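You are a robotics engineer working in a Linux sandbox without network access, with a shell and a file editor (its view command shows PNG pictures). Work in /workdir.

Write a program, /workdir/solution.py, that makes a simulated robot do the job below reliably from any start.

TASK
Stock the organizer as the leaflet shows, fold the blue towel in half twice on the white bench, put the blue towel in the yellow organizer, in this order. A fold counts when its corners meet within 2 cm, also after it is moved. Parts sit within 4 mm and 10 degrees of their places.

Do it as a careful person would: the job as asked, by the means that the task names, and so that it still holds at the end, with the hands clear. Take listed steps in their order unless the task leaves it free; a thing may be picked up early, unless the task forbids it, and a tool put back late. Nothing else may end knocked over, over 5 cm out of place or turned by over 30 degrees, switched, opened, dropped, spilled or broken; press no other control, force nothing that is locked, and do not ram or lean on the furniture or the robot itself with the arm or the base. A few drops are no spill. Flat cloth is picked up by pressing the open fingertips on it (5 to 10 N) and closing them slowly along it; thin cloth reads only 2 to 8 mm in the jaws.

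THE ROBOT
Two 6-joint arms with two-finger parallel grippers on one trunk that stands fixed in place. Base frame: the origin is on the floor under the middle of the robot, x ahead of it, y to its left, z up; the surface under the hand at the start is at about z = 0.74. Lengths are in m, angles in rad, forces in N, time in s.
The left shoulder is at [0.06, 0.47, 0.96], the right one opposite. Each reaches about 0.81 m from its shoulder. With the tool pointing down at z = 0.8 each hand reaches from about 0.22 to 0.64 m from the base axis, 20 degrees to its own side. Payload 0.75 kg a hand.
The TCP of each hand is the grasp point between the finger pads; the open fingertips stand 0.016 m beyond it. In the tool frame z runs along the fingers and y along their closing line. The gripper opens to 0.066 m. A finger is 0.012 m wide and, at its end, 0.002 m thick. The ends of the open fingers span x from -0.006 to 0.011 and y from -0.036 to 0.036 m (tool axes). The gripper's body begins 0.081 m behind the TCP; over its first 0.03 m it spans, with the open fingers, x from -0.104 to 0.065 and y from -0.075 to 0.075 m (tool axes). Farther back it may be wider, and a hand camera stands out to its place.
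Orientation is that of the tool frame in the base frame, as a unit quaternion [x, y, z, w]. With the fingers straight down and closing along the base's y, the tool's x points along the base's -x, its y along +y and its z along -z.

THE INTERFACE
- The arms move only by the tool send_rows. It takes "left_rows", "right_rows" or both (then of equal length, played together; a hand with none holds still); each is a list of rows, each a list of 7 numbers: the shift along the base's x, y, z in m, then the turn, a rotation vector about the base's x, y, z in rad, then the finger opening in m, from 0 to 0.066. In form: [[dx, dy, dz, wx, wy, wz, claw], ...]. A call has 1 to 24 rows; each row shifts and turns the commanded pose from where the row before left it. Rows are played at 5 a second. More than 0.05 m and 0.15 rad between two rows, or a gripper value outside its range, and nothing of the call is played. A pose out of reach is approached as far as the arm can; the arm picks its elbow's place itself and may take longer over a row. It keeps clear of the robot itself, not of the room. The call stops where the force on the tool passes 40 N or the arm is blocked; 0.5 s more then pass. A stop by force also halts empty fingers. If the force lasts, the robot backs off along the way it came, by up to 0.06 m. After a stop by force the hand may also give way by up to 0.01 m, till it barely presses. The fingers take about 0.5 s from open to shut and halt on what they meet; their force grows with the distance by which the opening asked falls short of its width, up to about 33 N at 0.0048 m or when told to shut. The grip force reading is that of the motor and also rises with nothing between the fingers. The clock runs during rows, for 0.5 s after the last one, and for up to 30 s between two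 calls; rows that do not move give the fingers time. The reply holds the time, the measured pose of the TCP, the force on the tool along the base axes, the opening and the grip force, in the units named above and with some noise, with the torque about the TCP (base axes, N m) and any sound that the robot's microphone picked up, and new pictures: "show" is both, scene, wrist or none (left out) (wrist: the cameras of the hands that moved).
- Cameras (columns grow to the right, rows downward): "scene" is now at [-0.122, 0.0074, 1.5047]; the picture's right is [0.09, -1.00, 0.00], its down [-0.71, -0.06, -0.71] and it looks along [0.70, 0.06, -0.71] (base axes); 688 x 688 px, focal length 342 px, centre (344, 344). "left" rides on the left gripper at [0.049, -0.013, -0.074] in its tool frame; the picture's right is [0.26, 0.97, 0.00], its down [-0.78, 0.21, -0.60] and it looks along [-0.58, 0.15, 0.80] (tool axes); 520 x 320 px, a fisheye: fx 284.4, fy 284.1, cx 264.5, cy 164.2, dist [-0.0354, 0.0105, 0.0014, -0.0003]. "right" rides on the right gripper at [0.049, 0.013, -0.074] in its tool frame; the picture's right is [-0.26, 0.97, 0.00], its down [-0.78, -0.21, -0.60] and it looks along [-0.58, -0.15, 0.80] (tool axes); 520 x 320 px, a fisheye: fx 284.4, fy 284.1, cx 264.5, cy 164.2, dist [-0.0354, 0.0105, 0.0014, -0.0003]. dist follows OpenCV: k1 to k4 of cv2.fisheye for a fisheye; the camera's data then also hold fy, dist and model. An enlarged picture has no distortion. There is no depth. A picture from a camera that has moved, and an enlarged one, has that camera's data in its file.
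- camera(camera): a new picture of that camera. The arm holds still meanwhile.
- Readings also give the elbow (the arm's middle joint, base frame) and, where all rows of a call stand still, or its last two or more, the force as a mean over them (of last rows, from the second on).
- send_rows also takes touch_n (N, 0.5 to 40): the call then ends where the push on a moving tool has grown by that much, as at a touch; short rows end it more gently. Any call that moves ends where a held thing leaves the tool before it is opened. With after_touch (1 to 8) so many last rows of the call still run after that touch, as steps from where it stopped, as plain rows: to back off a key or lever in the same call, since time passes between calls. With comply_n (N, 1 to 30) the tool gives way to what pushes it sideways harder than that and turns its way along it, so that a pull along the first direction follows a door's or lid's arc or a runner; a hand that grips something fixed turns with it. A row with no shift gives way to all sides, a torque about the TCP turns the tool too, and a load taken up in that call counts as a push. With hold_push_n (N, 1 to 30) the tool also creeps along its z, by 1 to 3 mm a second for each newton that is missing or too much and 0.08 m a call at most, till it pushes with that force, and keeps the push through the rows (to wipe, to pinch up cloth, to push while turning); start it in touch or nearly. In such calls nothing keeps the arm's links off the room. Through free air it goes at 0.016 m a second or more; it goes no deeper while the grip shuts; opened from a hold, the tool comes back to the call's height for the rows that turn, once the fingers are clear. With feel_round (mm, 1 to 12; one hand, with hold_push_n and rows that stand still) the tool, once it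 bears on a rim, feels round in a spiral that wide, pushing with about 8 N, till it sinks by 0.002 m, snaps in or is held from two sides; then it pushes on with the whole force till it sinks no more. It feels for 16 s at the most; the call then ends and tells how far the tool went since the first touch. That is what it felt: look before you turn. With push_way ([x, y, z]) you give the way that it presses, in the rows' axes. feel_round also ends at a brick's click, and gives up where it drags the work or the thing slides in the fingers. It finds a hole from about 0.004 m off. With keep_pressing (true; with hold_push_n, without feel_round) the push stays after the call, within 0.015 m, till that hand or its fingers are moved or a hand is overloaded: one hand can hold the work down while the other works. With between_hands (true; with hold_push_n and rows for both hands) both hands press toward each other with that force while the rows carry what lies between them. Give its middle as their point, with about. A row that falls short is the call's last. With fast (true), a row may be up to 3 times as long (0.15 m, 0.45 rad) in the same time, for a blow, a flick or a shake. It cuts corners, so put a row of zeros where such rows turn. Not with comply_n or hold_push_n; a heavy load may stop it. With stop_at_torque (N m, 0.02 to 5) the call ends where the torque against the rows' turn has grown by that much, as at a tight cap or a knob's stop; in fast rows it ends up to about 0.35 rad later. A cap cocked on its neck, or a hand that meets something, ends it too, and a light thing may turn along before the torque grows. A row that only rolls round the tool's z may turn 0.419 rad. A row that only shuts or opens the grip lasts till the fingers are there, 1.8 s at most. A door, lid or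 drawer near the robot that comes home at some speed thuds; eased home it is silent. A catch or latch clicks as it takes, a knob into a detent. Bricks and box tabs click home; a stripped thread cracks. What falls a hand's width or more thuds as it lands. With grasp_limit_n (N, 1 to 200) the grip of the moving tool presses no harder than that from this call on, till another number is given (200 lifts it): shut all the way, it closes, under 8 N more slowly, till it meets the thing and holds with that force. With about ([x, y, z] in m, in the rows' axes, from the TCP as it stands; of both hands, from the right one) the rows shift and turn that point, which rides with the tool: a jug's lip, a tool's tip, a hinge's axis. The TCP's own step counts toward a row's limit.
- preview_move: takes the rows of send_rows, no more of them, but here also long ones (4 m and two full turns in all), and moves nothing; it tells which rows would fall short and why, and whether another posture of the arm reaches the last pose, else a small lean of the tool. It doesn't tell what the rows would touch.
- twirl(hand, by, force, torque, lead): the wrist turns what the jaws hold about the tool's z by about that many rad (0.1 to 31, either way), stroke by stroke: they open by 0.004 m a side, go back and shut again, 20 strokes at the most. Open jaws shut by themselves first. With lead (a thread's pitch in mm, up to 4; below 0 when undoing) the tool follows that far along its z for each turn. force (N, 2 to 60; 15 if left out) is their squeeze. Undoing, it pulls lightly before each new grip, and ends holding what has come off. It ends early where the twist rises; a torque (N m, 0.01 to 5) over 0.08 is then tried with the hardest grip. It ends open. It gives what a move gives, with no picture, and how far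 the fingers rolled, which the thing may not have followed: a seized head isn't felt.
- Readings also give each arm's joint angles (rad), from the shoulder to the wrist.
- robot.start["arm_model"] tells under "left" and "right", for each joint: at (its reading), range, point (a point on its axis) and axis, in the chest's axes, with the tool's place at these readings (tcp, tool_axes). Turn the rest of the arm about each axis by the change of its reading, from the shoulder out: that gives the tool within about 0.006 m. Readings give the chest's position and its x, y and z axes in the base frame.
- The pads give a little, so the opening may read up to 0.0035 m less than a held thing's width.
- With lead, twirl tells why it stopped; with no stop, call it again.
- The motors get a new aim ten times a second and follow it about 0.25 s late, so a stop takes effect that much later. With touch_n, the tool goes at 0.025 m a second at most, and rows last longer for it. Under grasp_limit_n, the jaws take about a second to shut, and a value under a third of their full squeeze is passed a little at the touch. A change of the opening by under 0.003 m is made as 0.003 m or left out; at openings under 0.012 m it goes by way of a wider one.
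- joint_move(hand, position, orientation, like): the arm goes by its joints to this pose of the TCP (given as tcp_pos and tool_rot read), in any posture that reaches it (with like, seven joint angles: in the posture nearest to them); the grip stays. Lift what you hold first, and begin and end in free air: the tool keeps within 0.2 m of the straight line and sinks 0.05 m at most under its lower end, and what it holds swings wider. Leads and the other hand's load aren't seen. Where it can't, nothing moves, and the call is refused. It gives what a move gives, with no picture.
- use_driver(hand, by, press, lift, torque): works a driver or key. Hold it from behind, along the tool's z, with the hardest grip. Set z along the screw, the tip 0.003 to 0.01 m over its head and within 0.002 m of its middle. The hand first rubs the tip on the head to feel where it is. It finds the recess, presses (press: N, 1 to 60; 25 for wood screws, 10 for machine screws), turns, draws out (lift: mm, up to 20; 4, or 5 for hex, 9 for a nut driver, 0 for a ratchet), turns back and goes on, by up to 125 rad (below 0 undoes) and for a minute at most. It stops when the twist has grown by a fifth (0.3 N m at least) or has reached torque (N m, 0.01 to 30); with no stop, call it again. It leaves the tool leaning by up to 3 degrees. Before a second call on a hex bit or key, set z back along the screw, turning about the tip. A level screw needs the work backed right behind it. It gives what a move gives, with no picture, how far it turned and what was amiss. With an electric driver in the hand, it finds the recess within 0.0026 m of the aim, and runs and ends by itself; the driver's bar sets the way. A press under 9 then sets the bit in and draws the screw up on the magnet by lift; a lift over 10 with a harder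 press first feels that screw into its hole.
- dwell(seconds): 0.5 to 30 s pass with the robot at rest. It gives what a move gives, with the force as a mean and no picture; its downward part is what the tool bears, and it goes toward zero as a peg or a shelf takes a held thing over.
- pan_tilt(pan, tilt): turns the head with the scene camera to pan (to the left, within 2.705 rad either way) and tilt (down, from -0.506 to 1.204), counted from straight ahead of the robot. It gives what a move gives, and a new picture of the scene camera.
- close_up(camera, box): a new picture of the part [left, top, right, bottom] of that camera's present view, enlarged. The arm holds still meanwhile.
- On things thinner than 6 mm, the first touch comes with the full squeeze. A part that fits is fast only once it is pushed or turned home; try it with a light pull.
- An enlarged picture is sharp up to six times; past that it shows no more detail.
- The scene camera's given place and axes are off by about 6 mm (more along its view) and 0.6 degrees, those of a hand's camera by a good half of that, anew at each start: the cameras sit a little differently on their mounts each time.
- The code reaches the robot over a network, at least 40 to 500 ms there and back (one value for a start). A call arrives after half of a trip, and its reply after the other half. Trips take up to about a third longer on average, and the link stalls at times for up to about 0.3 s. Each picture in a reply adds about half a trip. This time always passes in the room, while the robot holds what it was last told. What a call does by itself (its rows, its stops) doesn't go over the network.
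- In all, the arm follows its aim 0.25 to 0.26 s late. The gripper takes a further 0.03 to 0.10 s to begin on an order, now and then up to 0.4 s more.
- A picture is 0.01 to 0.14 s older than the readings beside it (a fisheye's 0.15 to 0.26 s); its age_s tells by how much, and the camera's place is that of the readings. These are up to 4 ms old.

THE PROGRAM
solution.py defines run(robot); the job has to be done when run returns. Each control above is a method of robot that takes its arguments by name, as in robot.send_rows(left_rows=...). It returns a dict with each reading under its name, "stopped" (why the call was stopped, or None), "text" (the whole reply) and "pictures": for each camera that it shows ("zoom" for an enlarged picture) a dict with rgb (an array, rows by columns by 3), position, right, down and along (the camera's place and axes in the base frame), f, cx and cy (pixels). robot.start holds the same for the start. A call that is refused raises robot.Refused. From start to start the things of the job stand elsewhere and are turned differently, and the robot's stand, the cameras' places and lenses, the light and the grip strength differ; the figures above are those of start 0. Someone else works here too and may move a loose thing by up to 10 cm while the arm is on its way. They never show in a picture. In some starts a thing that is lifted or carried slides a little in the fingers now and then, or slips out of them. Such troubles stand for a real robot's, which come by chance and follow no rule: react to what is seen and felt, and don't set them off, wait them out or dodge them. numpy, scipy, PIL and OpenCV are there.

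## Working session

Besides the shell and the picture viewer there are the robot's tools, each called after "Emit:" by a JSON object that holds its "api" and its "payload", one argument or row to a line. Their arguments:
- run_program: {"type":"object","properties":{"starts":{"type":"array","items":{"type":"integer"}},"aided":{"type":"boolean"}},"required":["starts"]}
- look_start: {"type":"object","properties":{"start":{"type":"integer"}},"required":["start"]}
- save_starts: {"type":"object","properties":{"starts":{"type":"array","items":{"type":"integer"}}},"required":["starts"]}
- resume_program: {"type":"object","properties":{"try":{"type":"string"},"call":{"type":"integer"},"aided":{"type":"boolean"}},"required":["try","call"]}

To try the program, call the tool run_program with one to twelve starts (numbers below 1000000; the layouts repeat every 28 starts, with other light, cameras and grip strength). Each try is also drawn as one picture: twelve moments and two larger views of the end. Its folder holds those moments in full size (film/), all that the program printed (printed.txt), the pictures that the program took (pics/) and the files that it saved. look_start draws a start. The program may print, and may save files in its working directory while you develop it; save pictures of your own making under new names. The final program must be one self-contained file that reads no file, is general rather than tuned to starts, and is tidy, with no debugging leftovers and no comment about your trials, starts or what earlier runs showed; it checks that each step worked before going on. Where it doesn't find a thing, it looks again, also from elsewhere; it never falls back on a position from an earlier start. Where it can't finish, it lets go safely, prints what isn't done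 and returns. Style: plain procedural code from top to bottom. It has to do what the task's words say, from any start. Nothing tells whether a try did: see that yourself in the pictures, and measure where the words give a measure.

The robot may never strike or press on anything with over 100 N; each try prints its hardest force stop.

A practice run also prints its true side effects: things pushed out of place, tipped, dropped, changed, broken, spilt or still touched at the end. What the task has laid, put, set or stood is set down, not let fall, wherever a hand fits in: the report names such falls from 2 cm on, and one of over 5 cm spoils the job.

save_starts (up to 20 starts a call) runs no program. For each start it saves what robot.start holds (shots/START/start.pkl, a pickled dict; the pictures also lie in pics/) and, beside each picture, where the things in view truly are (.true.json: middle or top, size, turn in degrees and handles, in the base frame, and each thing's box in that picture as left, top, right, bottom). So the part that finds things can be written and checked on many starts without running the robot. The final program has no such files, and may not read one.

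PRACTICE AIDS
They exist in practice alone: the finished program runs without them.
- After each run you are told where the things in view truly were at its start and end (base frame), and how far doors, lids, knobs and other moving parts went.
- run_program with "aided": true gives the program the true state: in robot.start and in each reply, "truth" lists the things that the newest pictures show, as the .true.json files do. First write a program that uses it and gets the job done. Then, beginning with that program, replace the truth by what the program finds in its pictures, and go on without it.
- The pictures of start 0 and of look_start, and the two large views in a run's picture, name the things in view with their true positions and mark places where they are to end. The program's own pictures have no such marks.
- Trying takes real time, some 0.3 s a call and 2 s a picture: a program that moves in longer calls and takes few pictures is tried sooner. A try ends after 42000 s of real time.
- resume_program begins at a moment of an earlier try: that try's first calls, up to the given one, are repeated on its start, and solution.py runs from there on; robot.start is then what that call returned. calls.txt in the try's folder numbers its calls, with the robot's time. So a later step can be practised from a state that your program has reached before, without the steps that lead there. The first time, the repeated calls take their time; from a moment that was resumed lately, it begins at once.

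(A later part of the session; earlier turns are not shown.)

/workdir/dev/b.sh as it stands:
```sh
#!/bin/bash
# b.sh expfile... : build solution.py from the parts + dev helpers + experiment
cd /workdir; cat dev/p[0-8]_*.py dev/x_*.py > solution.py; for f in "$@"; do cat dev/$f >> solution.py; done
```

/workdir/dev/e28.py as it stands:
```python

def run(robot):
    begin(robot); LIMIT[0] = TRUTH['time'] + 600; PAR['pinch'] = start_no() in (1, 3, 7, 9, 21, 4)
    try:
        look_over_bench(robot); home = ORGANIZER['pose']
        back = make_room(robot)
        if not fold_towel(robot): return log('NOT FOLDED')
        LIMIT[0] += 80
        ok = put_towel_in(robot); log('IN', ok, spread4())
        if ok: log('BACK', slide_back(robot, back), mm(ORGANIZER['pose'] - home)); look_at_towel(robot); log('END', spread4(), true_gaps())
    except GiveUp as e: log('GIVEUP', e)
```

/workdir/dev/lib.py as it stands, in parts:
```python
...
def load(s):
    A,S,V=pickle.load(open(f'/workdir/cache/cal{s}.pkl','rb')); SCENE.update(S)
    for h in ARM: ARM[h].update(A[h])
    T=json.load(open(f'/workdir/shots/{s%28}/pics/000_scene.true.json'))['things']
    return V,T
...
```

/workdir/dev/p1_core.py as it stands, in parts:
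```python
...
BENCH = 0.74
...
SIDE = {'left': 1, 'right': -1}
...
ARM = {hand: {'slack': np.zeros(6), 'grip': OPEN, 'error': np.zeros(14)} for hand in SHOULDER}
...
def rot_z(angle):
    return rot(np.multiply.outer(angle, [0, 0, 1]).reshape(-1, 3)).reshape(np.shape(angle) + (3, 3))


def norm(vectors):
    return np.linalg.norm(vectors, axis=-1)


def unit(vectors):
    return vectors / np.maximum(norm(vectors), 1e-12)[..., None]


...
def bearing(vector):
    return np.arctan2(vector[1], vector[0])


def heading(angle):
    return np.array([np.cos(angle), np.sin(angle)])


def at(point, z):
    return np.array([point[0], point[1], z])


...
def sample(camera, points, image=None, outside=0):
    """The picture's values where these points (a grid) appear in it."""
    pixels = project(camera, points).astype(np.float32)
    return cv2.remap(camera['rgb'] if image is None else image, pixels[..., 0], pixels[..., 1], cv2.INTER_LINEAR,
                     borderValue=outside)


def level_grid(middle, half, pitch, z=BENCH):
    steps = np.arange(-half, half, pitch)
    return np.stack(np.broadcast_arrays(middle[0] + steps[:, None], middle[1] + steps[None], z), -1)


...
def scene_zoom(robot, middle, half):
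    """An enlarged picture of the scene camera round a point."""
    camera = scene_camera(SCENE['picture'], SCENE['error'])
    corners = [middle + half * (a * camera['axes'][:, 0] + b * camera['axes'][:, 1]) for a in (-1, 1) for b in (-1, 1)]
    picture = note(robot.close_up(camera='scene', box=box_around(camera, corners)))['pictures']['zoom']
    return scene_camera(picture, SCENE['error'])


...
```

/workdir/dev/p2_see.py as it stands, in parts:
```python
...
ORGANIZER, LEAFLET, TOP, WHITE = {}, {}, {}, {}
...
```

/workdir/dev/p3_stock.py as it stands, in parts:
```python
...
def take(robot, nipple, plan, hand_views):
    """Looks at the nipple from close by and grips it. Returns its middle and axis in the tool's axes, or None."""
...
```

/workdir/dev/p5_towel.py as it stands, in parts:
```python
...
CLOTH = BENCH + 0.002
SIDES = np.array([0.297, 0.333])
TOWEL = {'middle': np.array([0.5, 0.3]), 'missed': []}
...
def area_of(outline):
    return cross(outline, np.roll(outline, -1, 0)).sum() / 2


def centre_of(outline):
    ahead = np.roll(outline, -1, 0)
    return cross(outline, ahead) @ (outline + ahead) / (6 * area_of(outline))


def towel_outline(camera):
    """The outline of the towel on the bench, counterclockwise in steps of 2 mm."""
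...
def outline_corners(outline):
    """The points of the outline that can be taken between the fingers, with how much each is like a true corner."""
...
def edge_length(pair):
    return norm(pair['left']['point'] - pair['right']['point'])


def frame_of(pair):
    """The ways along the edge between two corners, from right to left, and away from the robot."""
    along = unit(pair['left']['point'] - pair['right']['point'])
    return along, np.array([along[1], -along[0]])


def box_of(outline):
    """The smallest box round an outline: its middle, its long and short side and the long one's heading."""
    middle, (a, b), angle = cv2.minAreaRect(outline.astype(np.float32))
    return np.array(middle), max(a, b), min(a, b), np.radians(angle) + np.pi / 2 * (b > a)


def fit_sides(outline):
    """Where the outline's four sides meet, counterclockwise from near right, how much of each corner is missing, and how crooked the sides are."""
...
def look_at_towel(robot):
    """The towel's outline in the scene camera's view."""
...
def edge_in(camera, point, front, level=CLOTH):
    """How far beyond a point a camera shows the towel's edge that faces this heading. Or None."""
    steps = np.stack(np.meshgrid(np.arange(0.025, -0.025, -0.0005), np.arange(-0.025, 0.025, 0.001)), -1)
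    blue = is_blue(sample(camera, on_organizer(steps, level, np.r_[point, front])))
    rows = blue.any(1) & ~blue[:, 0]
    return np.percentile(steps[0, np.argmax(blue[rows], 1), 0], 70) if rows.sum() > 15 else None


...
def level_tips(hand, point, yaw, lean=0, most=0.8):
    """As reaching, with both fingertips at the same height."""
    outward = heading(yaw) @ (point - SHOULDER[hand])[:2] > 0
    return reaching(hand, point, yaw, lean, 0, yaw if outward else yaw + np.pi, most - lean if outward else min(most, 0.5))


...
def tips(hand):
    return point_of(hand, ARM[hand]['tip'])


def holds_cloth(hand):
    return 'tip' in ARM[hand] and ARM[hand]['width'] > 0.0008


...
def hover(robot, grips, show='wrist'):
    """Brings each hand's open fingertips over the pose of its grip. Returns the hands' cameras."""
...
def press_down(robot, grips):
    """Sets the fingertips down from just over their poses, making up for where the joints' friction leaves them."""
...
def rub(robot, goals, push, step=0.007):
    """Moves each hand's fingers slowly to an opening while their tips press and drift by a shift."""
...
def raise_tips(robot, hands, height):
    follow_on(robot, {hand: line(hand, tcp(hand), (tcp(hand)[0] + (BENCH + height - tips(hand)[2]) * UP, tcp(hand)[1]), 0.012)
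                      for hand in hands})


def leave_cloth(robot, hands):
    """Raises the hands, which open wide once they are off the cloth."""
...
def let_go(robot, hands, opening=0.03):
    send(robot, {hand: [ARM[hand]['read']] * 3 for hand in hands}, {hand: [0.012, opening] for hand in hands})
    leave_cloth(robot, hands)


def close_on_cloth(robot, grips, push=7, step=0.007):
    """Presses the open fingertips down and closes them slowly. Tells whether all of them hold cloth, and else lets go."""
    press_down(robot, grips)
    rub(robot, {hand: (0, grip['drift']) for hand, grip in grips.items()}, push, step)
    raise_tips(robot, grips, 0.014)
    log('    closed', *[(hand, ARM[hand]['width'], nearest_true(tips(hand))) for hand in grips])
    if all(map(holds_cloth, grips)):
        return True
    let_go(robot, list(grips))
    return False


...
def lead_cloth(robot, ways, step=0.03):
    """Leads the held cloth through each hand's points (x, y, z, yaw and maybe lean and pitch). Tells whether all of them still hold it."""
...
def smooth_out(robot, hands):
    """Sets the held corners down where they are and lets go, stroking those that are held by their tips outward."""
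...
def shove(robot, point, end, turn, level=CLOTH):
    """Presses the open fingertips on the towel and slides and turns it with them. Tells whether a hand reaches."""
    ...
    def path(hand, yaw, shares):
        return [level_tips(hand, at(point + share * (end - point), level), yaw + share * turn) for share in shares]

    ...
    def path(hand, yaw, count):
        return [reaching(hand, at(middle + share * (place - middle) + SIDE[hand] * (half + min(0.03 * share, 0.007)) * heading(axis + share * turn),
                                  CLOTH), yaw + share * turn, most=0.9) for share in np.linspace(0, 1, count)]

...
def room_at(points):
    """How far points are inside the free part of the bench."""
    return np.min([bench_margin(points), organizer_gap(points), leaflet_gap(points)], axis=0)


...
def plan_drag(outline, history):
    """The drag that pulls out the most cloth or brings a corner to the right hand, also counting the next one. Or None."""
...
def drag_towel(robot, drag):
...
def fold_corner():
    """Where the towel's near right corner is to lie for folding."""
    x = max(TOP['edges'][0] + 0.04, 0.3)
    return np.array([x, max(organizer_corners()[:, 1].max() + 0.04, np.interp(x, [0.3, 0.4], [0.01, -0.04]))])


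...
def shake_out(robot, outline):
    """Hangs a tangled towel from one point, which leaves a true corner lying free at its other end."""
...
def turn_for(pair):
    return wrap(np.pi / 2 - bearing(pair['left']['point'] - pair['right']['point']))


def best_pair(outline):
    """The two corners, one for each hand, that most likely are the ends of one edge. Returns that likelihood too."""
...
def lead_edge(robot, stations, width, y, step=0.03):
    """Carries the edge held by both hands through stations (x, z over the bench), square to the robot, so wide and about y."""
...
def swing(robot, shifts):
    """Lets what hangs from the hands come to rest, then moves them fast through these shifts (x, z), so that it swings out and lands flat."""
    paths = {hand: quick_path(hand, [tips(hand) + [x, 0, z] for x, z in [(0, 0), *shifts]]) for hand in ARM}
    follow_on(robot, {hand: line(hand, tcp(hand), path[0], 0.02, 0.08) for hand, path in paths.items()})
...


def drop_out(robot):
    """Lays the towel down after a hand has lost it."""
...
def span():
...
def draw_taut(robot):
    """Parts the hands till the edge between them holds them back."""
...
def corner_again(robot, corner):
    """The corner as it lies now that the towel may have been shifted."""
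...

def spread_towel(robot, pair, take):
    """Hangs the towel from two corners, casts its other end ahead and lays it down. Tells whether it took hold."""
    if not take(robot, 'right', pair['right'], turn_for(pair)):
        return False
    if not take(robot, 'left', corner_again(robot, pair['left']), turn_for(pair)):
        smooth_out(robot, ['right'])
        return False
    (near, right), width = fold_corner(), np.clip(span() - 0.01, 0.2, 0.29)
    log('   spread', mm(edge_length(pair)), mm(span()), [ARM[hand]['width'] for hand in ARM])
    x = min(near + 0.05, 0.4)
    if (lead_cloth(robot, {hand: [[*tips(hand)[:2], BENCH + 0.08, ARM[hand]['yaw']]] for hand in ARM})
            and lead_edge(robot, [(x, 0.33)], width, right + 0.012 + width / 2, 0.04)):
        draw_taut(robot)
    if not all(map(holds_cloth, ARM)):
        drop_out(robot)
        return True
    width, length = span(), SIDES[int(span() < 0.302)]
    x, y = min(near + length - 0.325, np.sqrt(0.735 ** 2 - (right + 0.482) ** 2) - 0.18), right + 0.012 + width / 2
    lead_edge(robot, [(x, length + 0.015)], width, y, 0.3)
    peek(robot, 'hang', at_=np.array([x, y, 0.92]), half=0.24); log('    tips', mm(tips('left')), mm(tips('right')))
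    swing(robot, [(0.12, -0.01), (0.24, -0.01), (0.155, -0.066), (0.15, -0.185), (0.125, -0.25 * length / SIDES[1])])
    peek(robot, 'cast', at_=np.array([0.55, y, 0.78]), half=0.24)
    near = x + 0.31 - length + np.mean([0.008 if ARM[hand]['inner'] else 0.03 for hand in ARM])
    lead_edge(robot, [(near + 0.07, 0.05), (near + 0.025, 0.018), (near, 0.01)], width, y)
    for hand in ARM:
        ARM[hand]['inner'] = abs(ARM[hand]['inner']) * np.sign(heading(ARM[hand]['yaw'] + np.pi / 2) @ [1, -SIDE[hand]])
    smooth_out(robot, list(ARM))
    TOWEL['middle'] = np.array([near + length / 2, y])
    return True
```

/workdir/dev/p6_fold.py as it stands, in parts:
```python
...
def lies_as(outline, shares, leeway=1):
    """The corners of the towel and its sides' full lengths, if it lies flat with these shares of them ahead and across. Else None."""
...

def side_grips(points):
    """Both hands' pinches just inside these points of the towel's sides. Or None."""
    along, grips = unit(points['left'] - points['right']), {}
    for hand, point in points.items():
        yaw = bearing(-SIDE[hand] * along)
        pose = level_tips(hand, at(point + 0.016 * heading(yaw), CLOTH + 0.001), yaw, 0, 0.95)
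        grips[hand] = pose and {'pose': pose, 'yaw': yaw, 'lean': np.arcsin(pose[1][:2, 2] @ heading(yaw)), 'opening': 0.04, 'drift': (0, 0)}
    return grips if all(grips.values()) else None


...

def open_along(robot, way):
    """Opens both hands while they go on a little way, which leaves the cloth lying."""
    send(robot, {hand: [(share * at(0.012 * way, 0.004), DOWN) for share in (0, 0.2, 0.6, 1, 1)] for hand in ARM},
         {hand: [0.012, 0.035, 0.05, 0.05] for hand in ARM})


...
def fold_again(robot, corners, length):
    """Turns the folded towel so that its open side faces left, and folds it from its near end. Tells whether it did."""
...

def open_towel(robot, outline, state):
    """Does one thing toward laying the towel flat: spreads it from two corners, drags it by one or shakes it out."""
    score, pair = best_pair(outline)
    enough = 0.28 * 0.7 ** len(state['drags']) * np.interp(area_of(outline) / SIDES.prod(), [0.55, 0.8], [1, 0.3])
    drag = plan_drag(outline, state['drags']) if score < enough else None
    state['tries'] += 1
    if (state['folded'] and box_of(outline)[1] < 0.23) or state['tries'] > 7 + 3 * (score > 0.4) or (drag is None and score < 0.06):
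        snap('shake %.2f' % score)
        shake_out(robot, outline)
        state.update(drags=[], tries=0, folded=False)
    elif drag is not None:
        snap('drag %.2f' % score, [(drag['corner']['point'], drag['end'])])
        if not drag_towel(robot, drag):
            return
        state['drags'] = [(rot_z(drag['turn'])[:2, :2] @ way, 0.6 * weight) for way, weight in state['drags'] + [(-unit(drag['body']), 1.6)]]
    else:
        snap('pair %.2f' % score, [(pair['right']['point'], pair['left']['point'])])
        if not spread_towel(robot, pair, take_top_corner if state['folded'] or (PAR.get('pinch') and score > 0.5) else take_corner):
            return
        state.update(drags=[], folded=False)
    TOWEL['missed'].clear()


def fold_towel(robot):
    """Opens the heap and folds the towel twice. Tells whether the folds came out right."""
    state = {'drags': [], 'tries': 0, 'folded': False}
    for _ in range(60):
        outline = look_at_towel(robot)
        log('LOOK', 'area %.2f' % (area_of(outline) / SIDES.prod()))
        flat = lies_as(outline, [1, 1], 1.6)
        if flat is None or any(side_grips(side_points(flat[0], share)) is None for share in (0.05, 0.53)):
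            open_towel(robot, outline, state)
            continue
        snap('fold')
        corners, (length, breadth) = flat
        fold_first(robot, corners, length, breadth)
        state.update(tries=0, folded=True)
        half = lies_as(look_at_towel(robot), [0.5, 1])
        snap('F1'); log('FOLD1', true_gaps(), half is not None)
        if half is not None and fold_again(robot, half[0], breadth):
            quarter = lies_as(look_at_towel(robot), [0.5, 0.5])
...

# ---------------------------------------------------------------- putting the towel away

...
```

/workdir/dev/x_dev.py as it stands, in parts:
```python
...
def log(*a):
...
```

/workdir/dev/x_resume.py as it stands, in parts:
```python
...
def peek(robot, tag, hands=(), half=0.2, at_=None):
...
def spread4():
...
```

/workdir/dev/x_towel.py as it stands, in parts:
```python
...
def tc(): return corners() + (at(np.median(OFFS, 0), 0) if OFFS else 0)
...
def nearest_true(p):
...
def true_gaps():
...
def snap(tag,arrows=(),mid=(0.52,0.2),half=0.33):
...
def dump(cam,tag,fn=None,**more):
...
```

```bash
cd /workdir; cat > dev/gr.py <<'E'
import sys,pickle,glob,os
for f in ('p1_core','p2_see','p3_stock','p4_slide','p5_towel'): exec(open(f'/workdir/dev/{f}.py').read())
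np.set_printoptions(precision=4,suppress=True,linewidth=200)
def mm(v): return (np.asarray(v) * 1e3).round().astype(int).ravel().tolist()
def grain(camera, middle, half):
    grey = np.log(sample(camera, level_grid(middle, half, 0.001, CLOTH)).astype(np.float32).sum(2) + 10)
    return np.clip(cv2.GaussianBlur(grey, (0, 0), 0.8) - cv2.GaussianBlur(grey, (0, 0), 3), -0.03, 0.03)
ims=[]
for d in sys.argv[1:]:
    W=sorted(glob.glob(f'/workdir/runs/{d}/w*_over_?.pkl'))
    tops=[(os.path.getmtime(f),f) for f in sorted(glob.glob(f'/workdir/runs/{d}/top*.pkl'))]
    folds=[D for D in (pickle.load(open(f,'rb')) for _,f in tops) if D['tag']=='fold']
    if not folds: continue
    S=folds[0]
    for f in W[:2]:
        D=pickle.load(open(f,'rb')); h='left' if f.endswith('l.pkl') else 'right'
        p=D['pose'][h][0][:2]+[0.03,-SIDE[h]*0.02]
        a,b=grain(S['cam'],p,0.025),grain(D['cam'],p,0.045)
        r=cv2.matchTemplate(b,a,cv2.TM_CCOEFF_NORMED); k=np.unravel_index(r.argmax(),r.shape); r2=r.copy(); r2[max(k[0]-4,0):k[0]+5,max(k[1]-4,0):k[1]+5]=0
        print(d,h,np.array(k)-20,'%.2f %.2f'%(r.max(),r2.max()))
        ims.append(np.hstack([grain(S['cam'],p,0.045),b]))
im=np.vstack(ims); cv2.imwrite('/workdir/view/a.png',cv2.resize(np.clip(im*4000+128,0,255).astype(np.uint8),None,fx=2,fy=2))
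E
python3 dev/gr.py 080_start4 080_start8 080_start13
```

```text
080_start4 left [8 2] 0.18 0.17
080_start4 right [-1  1] 0.20 0.12
080_start8 left [-20 -11] 0.17 0.16
080_start8 right [-2  7] 0.36 0.34
080_start13 left [-13  14] 0.13 0.12
080_start13 right [0 0] 0.17 0.10
```

View /workdir/view/a.png

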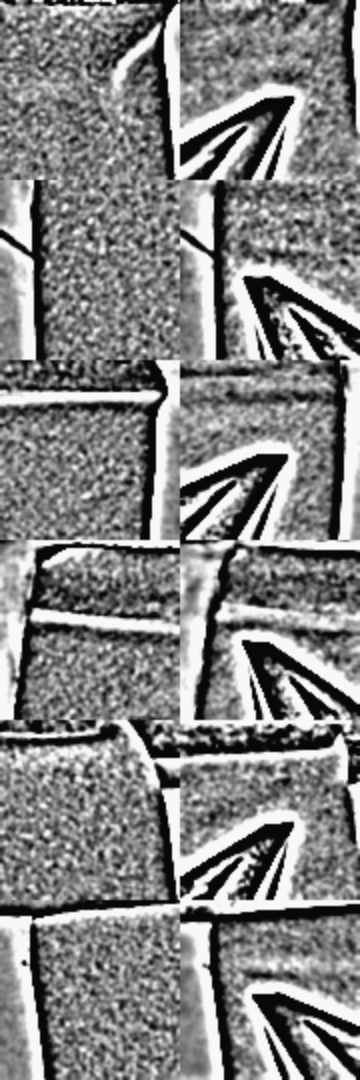

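```bash
cd /workdir; cp dev/p5_towel.py dev/old_p5_080.py; cp dev/p6_fold.py dev/old_p6_080.py; python3 - <<'E'
import re
p=open('dev/p5_towel.py').read()
def rep(a,b):
    global p
    assert p.count(a)==1,(p.count(a),a); p=p.replace(a,b)
rep('''def close_on_cloth(robot, grips, push=7, step=0.007):
    """Presses the open fingertips down and closes them slowly. Tells whether all of them hold cloth, and else lets go."""
    press_down(robot, grips)
    rub(robot, {hand: (0, grip['drift']) for hand, grip in grips.items()}, push, step)
    raise_tips(robot, grips, 0.014)
    log('    closed', *[(hand, ARM[hand]['width'], nearest_true(tips(hand))) for hand in grips])
    if all(map(holds_cloth, grips)):
        return True
    let_go(robot, list(grips))
    return False
''','''def close_on_cloth(robot, grips, push=7, step=0.007, tries=1):
    """Presses the open fingertips down and closes them slowly. Tells whether all of them hold cloth, and else lets go."""
    empty = grips
    for more in range(tries):
        if more:
            hover(robot, empty, None)
        press_down(robot, empty)
        rub(robot, {hand: (0, grip['drift']) for hand, grip in empty.items()}, push + 3 * more, step)
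        raise_tips(robot, empty, 0.014)
        log('    closed', *[(hand, ARM[hand]['width'], nearest_true(tips(hand))) for hand in empty])
        empty = {hand: dict(grip, opening=grip['opening'] + 0.006) for hand, grip in empty.items() if not holds_cloth(hand)}
        if not empty:
            return True
    let_go(robot, list(grips))
    return False
''')
i=p.index('def spread_towel')
p=p[:i]+'''def spread_towel(robot, pair, take, way):
    """Hangs the towel from two corners, casts its other end ahead (way 1) or back (way -1) and lays it down.
    Tells whether it took hold."""
    if not take(robot, 'right', pair['right'], turn_for(pair)):
        return False
    if not take(robot, 'left', corner_again(robot, pair['left']), turn_for(pair)):
        smooth_out(robot, ['right'])
        return False
    (near, right), width = fold_corner(), np.clip(span() - 0.01, 0.2, 0.29)
    log('   spread', way, mm(edge_length(pair)), mm(span()), [ARM[hand]['width'] for hand in ARM])
    if (lead_cloth(robot, {hand: [[*tips(hand)[:2], BENCH + 0.08, ARM[hand]['yaw']]] for hand in ARM})
            and lead_edge(robot, [(min(near + 0.05, 0.4), 0.33)], width, right + 0.012 + width / 2, 0.04)):
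        draw_taut(robot)
    if not all(map(holds_cloth, ARM)):
        drop_out(robot)
        return True
    width, length = span(), SIDES[int(span() < 0.302)]
    farthest, y = 0.06 + np.sqrt(0.73 ** 2 - (right + 0.482) ** 2), right + 0.012 + width / 2
    x = min(near + length - 0.32, farthest - 0.235) if way > 0 else min(near + 0.33, farthest)
    lead_edge(robot, [(x, length + 0.015)], width, y, 0.3 if way > 0 else 0.05)
    swing(robot, np.array([(0.12, -0.01), (0.24, -0.01), (0.155, -0.066), (0.15, -0.185), (0.125, -0.75 * length)]) * [way, 1])
    outline = towel_outline(scene_zoom(robot, at((x + way * 0.2, y), CLOTH), 0.25))
    thrown = 0 if outline is None else np.max(way * (outline[:, 0] - x), where=np.abs(outline[:, 1] - y) < 0.08, initial=0)
    peek(robot, 'cast', at_=np.array([0.55, y, 0.78]), half=0.24); log('    thrown', mm(thrown), mm(x))
    end = near + 0.02 + 0.07 * (thrown < 0.25) if way > 0 else min(near + length, farthest - 0.015)
    lead_edge(robot, [(end + way * 0.07, 0.05), (end + way * 0.025, 0.018), (end, 0.01)], width, y)
    for hand in ARM:
        ARM[hand]['inner'] = abs(ARM[hand]['inner']) * np.sign(heading(ARM[hand]['yaw'] + np.pi / 2) @ [way, -SIDE[hand]])
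    smooth_out(robot, list(ARM))
    TOWEL['middle'] = np.array([end + way * length / 2, y])
    return True


def pull_in(robot, outline):
    """Draws a towel that hangs over the bench's near edge farther onto it. Tells whether there was room."""
    middle, way = centre_of(outline), min(room_at(outline[outline[:, 0] > outline[:, 0].mean()] + [0.07, 0]).min() + 0.06, 0.07)
    point = middle + [0.25 * np.ptp(outline[:, 0]), 0]
    return way > 0.02 and any(shove(robot, place, place + [way, 0], 0) for place in (point, middle))
'''
open('dev/p5_towel.py','w').write(p)

p=open('dev/p6_fold.py').read()
i,j=p.index('def side_grips'),p.index('def open_along')
p=p[:i]+'''def side_grip(hand, point, along):
    """A hand's pinch just inside this point of the towel's side. Or None."""
    yaw = bearing(-SIDE[hand] * along)
    pose = level_tips(hand, at(point + 0.016 * heading(yaw), CLOTH + 0.001), yaw, 0, 0.95)
    return pose and {'pose': pose, 'yaw': yaw, 'lean': np.arcsin(pose[1][:2, 2] @ heading(yaw)), 'opening': 0.04, 'drift': (0, 0)}


def flat_half(outline):
    """If the towel's far half lies flat: its far corners with the middles of the sides, its length and its breadth. Else None."""
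    corners = outline_corners(outline)
    for pair in ({'right': right, 'left': left} for right in corners for left in corners if left is not right):
        length, breadth = SIDES[::-1] if edge_length(pair) < 0.309 else SIDES
        beyond = (outline - pair['right']['point']) @ frame_of(pair)[1] + length / 2 + 0.02
        if abs(turn_for(pair)) > 0.5 or abs(edge_length(pair) - breadth + 0.006) > 0.022 or beyond.min() > 0.095 - length / 2:
            continue
        half = outline[beyond > 0]
        found, missing, crooked = fit_sides(np.vstack([half, half - 2 * beyond[beyond > 0, None] * frame_of(pair)[1]]))
        log('   half', mm(edge_length(pair)), mm(missing[1:3]), mm(crooked) if crooked < 1 else '', mm(np.ptp(beyond)))
        if crooked < 0.011 and missing.max() < 0.016:
            for hand, point in (('right', found[1]), ('left', found[2])):
                aim = point - length / 2 * frame_of(pair)[1]
                side = outline[np.argmin(norm(outline - aim))]
                pair[hand] = {'point': point, 'middle': point + length / 2 * unit(side - point)}
            return pair, length, breadth
    return None


def middle_grips(pair):
    grips = {hand: side_grip(hand, pair[hand]['middle'], unit(pair['left']['middle'] - pair['right']['middle'])) for hand in ARM}
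    return grips if all(grips.values()) else None


def fold_first(robot, pair, length, breadth):
    """Lifts the towel by its middle line and lays both halves down toward the robot. Tells whether it did."""
    along, ahead = frame_of(pair)
    looks = {hand: next(filter(None, (side_grip(hand, corner['middle'] + share * (corner['point'] - corner['middle']), along)
                                      for share in np.arange(0.8, -1, -0.1)))) for hand, corner in pair.items()}
    for hand, camera in hover(robot, looks).items():
        beyond = edge_in(camera, pair[hand]['point'] - 0.05 * SIDE[hand] * along, bearing(ahead))
        pair[hand]['middle'] += (beyond or 0) * ahead
        dump(camera, 'far_' + hand[0]); log('   far edge', hand, beyond and mm(beyond), mm(pair[hand]['point'] - looks[hand]['pose'][0][:2]))
    for hand, camera in (hover(robot, middle_grips(pair)) if middle_grips(pair) else {}).items():
        beyond = edge_in(camera, pair[hand]['middle'], bearing(SIDE[hand] * along))
        pair[hand]['middle'] += (beyond or 0) * SIDE[hand] * along
        dump(camera, 'side_' + hand[0]); log('   side edge', hand, beyond and mm(beyond))
    if not middle_grips(pair) or not close_on_cloth(robot, middle_grips(pair), 8, 0.006, 3):
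        return False
    (x, y), width = fold_corner() + [0.12, breadth / 2], breadth - 0.022
    log('   middle', *[mm(tips(hand) - at(pair[hand]['middle'], BENCH)) for hand in ARM], [round(float(ARM[hand]['lean']), 2) for hand in ARM])
    if not lead_edge(robot, [((tips('left')[0] + x) / 2, length / 2 - 0.04), (x, length / 2 + 0.022)], width, y):
        drop_out(robot)
        return False
    lead_edge(robot, [(x, length / 2 + 0.022)], width, y, 0.3)
    peek(robot, 'hang1', at_=np.array([x, y, 0.85]), half=0.22)
    swing(robot, np.array([(-0.12, 0), (-0.08, -0.07), (-0.02, -0.14), (0.01, -0.16)]) * [1, length / SIDES[1]])
    peek(robot, 'landed', at_=np.array([x - 0.05, y, 0.76]), half=0.22)
    lead_edge(robot, [(x + 0.025, 0.012), (x + 0.05, 0.008)], width, y, 0.015)
    open_along(robot, np.array([1, 0]))
    leave_cloth(robot, list(ARM))
    TOWEL['middle'] = np.array([x - 0.03, y])
    return True


'''+p[j:]
i,j=p.index('def open_towel'),p.index('# ---------------------------------------------------------------- putting')
p=p[:i]+'''def open_towel(robot, outline, state):
    """Does one thing toward laying the towel flat: spreads it from two corners, pulls it in, drags it by a corner or shakes it out."""
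    score, pair = best_pair(outline)
    enough = 0.28 * 0.7 ** len(state['drags']) * np.interp(area_of(outline) / SIDES.prod(), [0.55, 0.8], [1, 0.3])
    state['tries'] += 1
    if score < 0.28 and np.sum(outline[:, 0] < TOP['edges'][0] + 0.012) > 12 and state['pulls'] < 2:
        snap('pull %.2f' % score)
        state['pulls'] += 1
        if pull_in(robot, outline):
            return
    drag = plan_drag(outline, state['drags']) if score < enough else None
    if (state['folded'] and box_of(outline)[1] < 0.23) or state['tries'] > 7 + 3 * (score > 0.4) or (drag is None and score < 0.06):
        snap('shake %.2f' % score)
        shake_out(robot, outline)
        state.update(drags=[], tries=0, pulls=0, folded=False, way=1)
    elif drag is not None:
        snap('drag %.2f' % score, [(drag['corner']['point'], drag['end'])])
        if not drag_towel(robot, drag):
            return
        state['drags'] = [(rot_z(drag['turn'])[:2, :2] @ way, 0.6 * weight) for way, weight in state['drags'] + [(-unit(drag['body']), 1.6)]]
        state['way'] = 1
    else:
        snap('pair %.2f' % score, [(pair['right']['point'], pair['left']['point'])])
        if not spread_towel(robot, pair, take_top_corner if state['folded'] or (PAR.get('pinch') and score > 0.5) else take_corner, state['way']):
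            return
        state.update(drags=[], pulls=0, folded=False, way=-state['way'])
    TOWEL['missed'].clear()


def fold_towel(robot):
    """Opens the heap and folds the towel twice. Tells whether the folds came out right."""
    state = {'drags': [], 'tries': 0, 'pulls': 0, 'folded': False, 'way': 1}
    for _ in range(60):
        outline = look_at_towel(robot)
        log('LOOK', 'area %.2f' % (area_of(outline) / SIDES.prod()))
        flat = flat_half(outline)
        if flat is None or middle_grips(flat[0]) is None or state.get('failed'):
            state['failed'] = False
            open_towel(robot, outline, state)
            continue
        snap('fold')
        if not fold_first(robot, *flat):
            state['failed'] = True
            continue
        state.update(tries=0, folded=True, way=1)
        half = lies_as(look_at_towel(robot), [0.5, 1])
        snap('F1'); log('FOLD1', true_gaps(), half is not None); corner_dumps(robot, 'F1c')
        if half is not None and fold_again(robot, half[0], flat[2]):
            quarter = lies_as(look_at_towel(robot), [0.5, 0.5])
            snap('F2'); log('FOLD2', spread4(), true_gaps(), quarter is not None); corner_dumps(robot, 'F2c')
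            if quarter is not None:
                return True
    return False


'''+p[j:]
open('dev/p6_fold.py','w').write(p)
E
cat >> dev/x_resume.py <<'E'
def corner_dumps(robot, tag):
    if 'blue towel' not in TRUTH: return
    T = tc(); done = []
    for p in T[np.argsort(T[:, 2])]:
        if any(norm(p - q) < 0.1 for q in done): continue
        done.append(p); dump(scene_zoom(robot, at(p[:2] + 0.02 * unit(TOWEL['middle'] - p[:2]), CLOTH), 0.065), tag)
E
cat dev/t27.py; dev/b.sh t27.py; E=0.255 S=0 python3 dev/mock.py 0 2>&1 | tail -5; tail -30 /tmp/mock/999_start0/log.txt | cut -c1-200
```

```text
def rect(x0, y0, x1, y1, turn=0):
    P = np.array([(x0, y0), (x1, y0), (x1, y1), (x0, y1)]); P = P.mean(0) + (P - P.mean(0)) @ rot_z(turn)[:2, :2].T
    return np.vstack([np.linspace(a, b, int(norm(a - b) / 0.002), endpoint=False) for a, b in zip(P, np.roll(P, -1, 0))])
def far_end(camera, guess, width): return guess + [0, 0, 0.03]
def run(robot):
    global look_at_towel, corner_in, shove, wheel, edge_in
    resumed(robot, '066_start0/top00.pkl'); D = pickle.load(open('/workdir/runs/066_start0/top00.pkl', 'rb'))
    for h in ARM: ARM[h]['camera'] = mounted(hand_view(robot, h), tcp(h))
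    E = float(os.environ['E']); TOP['edges'] = TOP['edges'].copy(); TOP['edges'][0] = E; LEAFLET['pose'] = LEAFLET['pose'] + [max(E - 0.255, 0), 0, 0]
    b, l = np.roll(SIDES, int(os.environ['S'])); x, y = fold_corner(); S = {'now': rect(x, y, x + l, y + b)}
    def look_at_towel(robot):
        stand_aside(robot); TOWEL['camera'] = D['cam']; return S['now']
    _shove, _wheel = shove, wheel
    def shove(robot, point, end, turn, level=CLOTH):
        ok = _shove(robot, point, end, turn, level)
        if ok: S['now'] = end + (S['now'] - point) @ rot_z(turn)[:2, :2].T
        return ok
    def wheel(robot, middle, axis, half, place, turn):
        ok = _wheel(robot, middle, axis, half, place, turn); log('WHEEL', ok)
        if ok: S['now'] = place + (S['now'] - middle) @ rot_z(turn)[:2, :2].T
        return ok
    def after(name, now):
        f = globals()[name]
        def g(*a, **k): log('==', name); r = f(*a, **k); S['now'] = now(); return r
        globals()[name] = g
    after('fold_first', lambda: rect(x + 0.01, y, x + l / 2 + 0.01, y + b))
    after('fold_second', lambda: rect(TOWEL['middle'][0] - b / 4, TOWEL['middle'][1] - l / 4, TOWEL['middle'][0] + b / 4, TOWEL['middle'][1] + l / 4))
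    after('draw_into_tray', lambda: rect(0.48, -0.31, 0.65, -0.16))
    corner_in = lambda cam, corner, w=0: corner['point'] + 0.002
    edge_in = lambda *a: 0.002
    for take in (take_corner, take_top_corner):
        log('== spread', spread_towel(robot, best_pair(S['now'])[1], take), mm(tcp('right')[0])); look_at_towel(robot)
    log('FOLDED', fold_towel(robot)); log('PUT', put_towel_in(robot))
_fo = follow
def follow(robot, paths, grip=None, **o):
    if len(paths) == 2:
        n = max(map(len, paths.values())); P = [p + p[-1:] * (n - len(p)) for p in (paths['left'], paths['right'])]; g = list(map(hands_gap, *P))
        if min(g) < 0.022: log('      PATHGAP', mm(min(g)), mm(paths['left'][-1][0]), mm(paths['right'][-1][0]))
    return _fo(robot, paths, grip, **o)
               ~~~~~~~~~~~~~~~~~~~~~~~~~~~~~~~~~~~~~~~~~~~~~^^^
  File "/workdir/solution.py", line 2690, in run
    log('== spread', spread_towel(robot, best_pair(S['now'])[1], take), mm(tcp('right')[0])); look_at_towel(robot)
                     ~~~~~~~~~~~~^^^^^^^^^^^^^^^^^^^^^^^^^^^^^^^^^^^^^
TypeError: spread_towel() missing 1 required positional argument: 'way'tail: cannot open '/tmp/mock/999_start0/log.txt' for reading: No such file or directory
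```

```bash
cd /workdir; sed -i "s/for take in (take_corner, take_top_corner):/for take, way in ((take_corner, 1), (take_top_corner, -1)):/; s/best_pair(S\['now'\])\[1\], take)/best_pair(S['now'])[1], take, way)/" dev/t27.py; dev/b.sh t27.py; for E in 0.255 0.355; do E=$E S=0 python3 dev/mock.py 0 2>&1 | tail -3; grep -v "down\|part\|TOP\|nip\|pinch\|closed" /tmp/mock/999_start0/log.txt | cut -c1-170 | head -40; done
```

```text
mock ok: calls 138 sim s 219 pics 39
20    spread 1 [297] [272] [0.002, 0.002]
29     quick left 0.024496754118772373 [0.04 0.2  0.44 0.16 0.   0.  ] [1.2  1.29 1.03 1.12 0.75]
29     quick right 0.013528812303056078 [0.48 0.6  0.8  0.56 0.44 0.36] [0.92 1.02 0.85 0.88 0.25]
35    cast [449, 368, 741, 412, 285, 764, 518, 240, 741, 595, 464, 741] [] 
35     thrown [255] [277]
45 == spread True [310, 19, 805]
69    spread -1 [297] [255] [0.002, 0.002]
82     quick left 0.0279097030121268 [0.56 0.28 0.04 0.12 0.   0.  ] [1.25 1.17 1.17 1.14 0.65]
82     quick right 0.02420252587668539 [1.08 0.8  0.6  0.64 0.52 0.52] [1.33 0.99 0.91 1.   0.58]
88    cast [449, 368, 741, 412, 285, 764, 518, 240, 741, 595, 464, 741] [] 
88     thrown [98] [599]
93 == spread True [579, 17, 833]
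97 LOOK area 1.00
97    half [297] [0, 0] [0] [333]
97 == fold_first
102    far edge right [2] [100, -8]
102    far edge left [2] [33, 21]
104    side edge left [2]
104    side edge right [2]
111    middle [9, -22, 30] [2, 18, 34] [0.0, 0.58]
114    hang1 [449, 368, 741, 412, 285, 764, 518, 240, 741, 595, 464, 741] [] 
114     quick left 0.018664012043237078 [0.2  0.   0.   0.04 0.08] [1.08 1.13 1.35 0.46]
114     quick right 0.014961229951465326 [0.5  0.31 0.35 0.42 0.48] [1.38 0.76 0.99 0.54]
119    landed [449, 368, 741, 412, 285, 764, 518, 240, 741, 595, 464, 741] [] 
128    fit [0.5, 1] ([297, 167, 297, 166], [0, 0, 0, 0], [0], [310, 10])
128 FOLD1  True
128    wheel (np.float64(0.052395538163133214), np.float64(-2.220446049250313e-16), np.float64(0.7853981633974481)) 1.5707963267948963 -1.6207963267948964
140    wheeled ([3, -3, 1], array([-0.4,  0.4,  0.6])) ([-1, -4, -7], array([ 0.5, -0.7, -0.1]))
144 WHEEL True
148    fit [1, 0.5] ([166, 297, 167, 297], [0, 0, 0, 0], [0], [296, 24])
148   TURNED  True
148 == fold_second
153    over left ([2, 2], 'c1[106,93,22]')
153    over right ([2, 2], 'c1[114,259,22]')
162       held [-244,-13,82] [-247,-139,83] | [-43,176,1] [-80,93,24] [26,48,1] [103,272,1]
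165    corner ([2, 2], 'c2[24,46,-1]')
168       low2 [-23,-22,16] [-23,-150,16] | [-45,174,1] [-82,91,24] [24,46,1] [101,270,1]
177    fit [0.5, 0.5] ([167, 149, 166, 148], [0, 0, 0, 0], [0], [346, 29])
177 FOLD2 MAX 257  True
177 FOLDED True
mock ok: calls 133 sim s 217 pics 39
21    spread 1 [297] [332] [0.002, 0.002]
29     quick left 0.021501392019454637 [0.   0.24 0.52 0.2  0.04 0.  ] [1.2  1.27 1.   0.94 0.63]
29     quick right 0.023406058824251945 [0.52 0.68 0.96 0.68 0.56 0.48] [0.95 1.37 1.03 0.87 0.19]
35    cast [449, 368, 741, 412, 285, 764, 518, 240, 741, 595, 464, 741] [] 
35     thrown [0] [372]
46 == spread True [477, -31, 793]
70    spread -1 [297] [324] [0.002, 0.002]
78     quick left 0.025800176119148668 [0.6  0.28 0.04 0.12 0.   0.04] [1.37 1.25 1.07 1.02 0.52]
78     quick right 0.029919372666437967 [1.08 0.76 0.56 0.6  0.48 0.52] [1.44 1.04 1.02 0.98 0.5 ]
83    cast [449, 368, 741, 412, 285, 764, 518, 240, 741, 595, 464, 741] [] 
83     thrown [0] [639]
90 == spread True [619, -28, 837]
94 LOOK area 1.00
94    half [297] [0, 0] [0] [333]
94 == fold_first
98    far edge right [2] [166, -8]
98    far edge left [2] [100, 15]
100    side edge left [2]
100    side edge right [2]
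107    middle [10, -23, 37] [9, 20, 14] [0.0, 0.94]
111    hang1 [449, 368, 741, 412, 285, 764, 518, 240, 741, 595, 464, 741] [] 
111     quick left 0.011978067849671441 [0.28 0.   0.   0.08 0.12] [1.16 1.   1.12 0.48]
111     quick right 0.035185678563273176 [0.75 0.53 0.58 0.68 0.75] [1.51 0.84 1.15 0.66]
116    landed [449, 368, 741, 412, 285, 764, 518, 240, 741, 595, 464, 741] [] 
126    fit [0.5, 1] ([297, 167, 297, 167], [0, 0, 0, 0], [0], [405, -37])
126 FOLD1  True
126    wheel (np.float64(0.04299750562278773), np.float64(0.7853981633974485), np.float64(0.7853981633974485)) 1.5707963267948968 -1.6207963267948968
138    wheeled ([1, -1, -2], array([-0.4,  0.4,  0.6])) ([-2, -4, -7], array([ 0.5, -0.7, -0.1]))
141 WHEEL True
146    fit [1, 0.5] ([167, 297, 167, 297], [0, 0, 0, 0], [0], [391, -23])
146   TURNED  True
146 == fold_second
151    over left ([2, 2], 'c1[11,140,22]')
151    over right ([2, 2], 'c2[125,262,-1]')
158       PATHGAP [18] [276, 116, 842] [272, 5, 842]
161       held [-246,-11,76] [-247,-128,79] | [-70,232,1] [-107,149,24] [-1,104,1] [76,328,1]
164    corner ([2, 2], 'c2[-3,102,-1]')
166       low2 [-27,-20,12] [-26,-142,11] | [-72,230,1] [-109,147,24] [-3,102,1] [74,326,1]
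176    fit [0.5, 0.5] ([166, 148, 166, 148], [0, 0, 0, 0], [0], [372, -27])
176 FOLD2 MAX 257  True
```

```bash
cd /workdir; python3 - <<'E'
p=open('dev/p5_towel.py').read()
a="""    x = min(near + length - 0.32, farthest - 0.235) if way > 0 else min(near + 0.33, farthest)
"""
b="""    end = max(TOP['edges'][0] + 0.035, 0.32) if way > 0 else min(near + length, farthest - 0.015)
    x = min(end + length - 0.335, farthest - 0.235) if way > 0 else min(near + 0.33, farthest)
"""
assert a in p; p=p.replace(a,b)
a="""    end = near + 0.02 + 0.07 * (thrown < 0.25) if way > 0 else min(near + length, farthest - 0.015)
"""
b="""    end += 0.08 * (way > 0 and thrown < 0.25)
"""
assert a in p; p=p.replace(a,b)
open('dev/p5_towel.py','w').write(p)
E
sed -i 's/+ 600;/+ 750;/' dev/e28.py; dev/b.sh e28.py; python3 -c "import ast;ast.parse(open('solution.py').read())"
```

```text
(no output)
```

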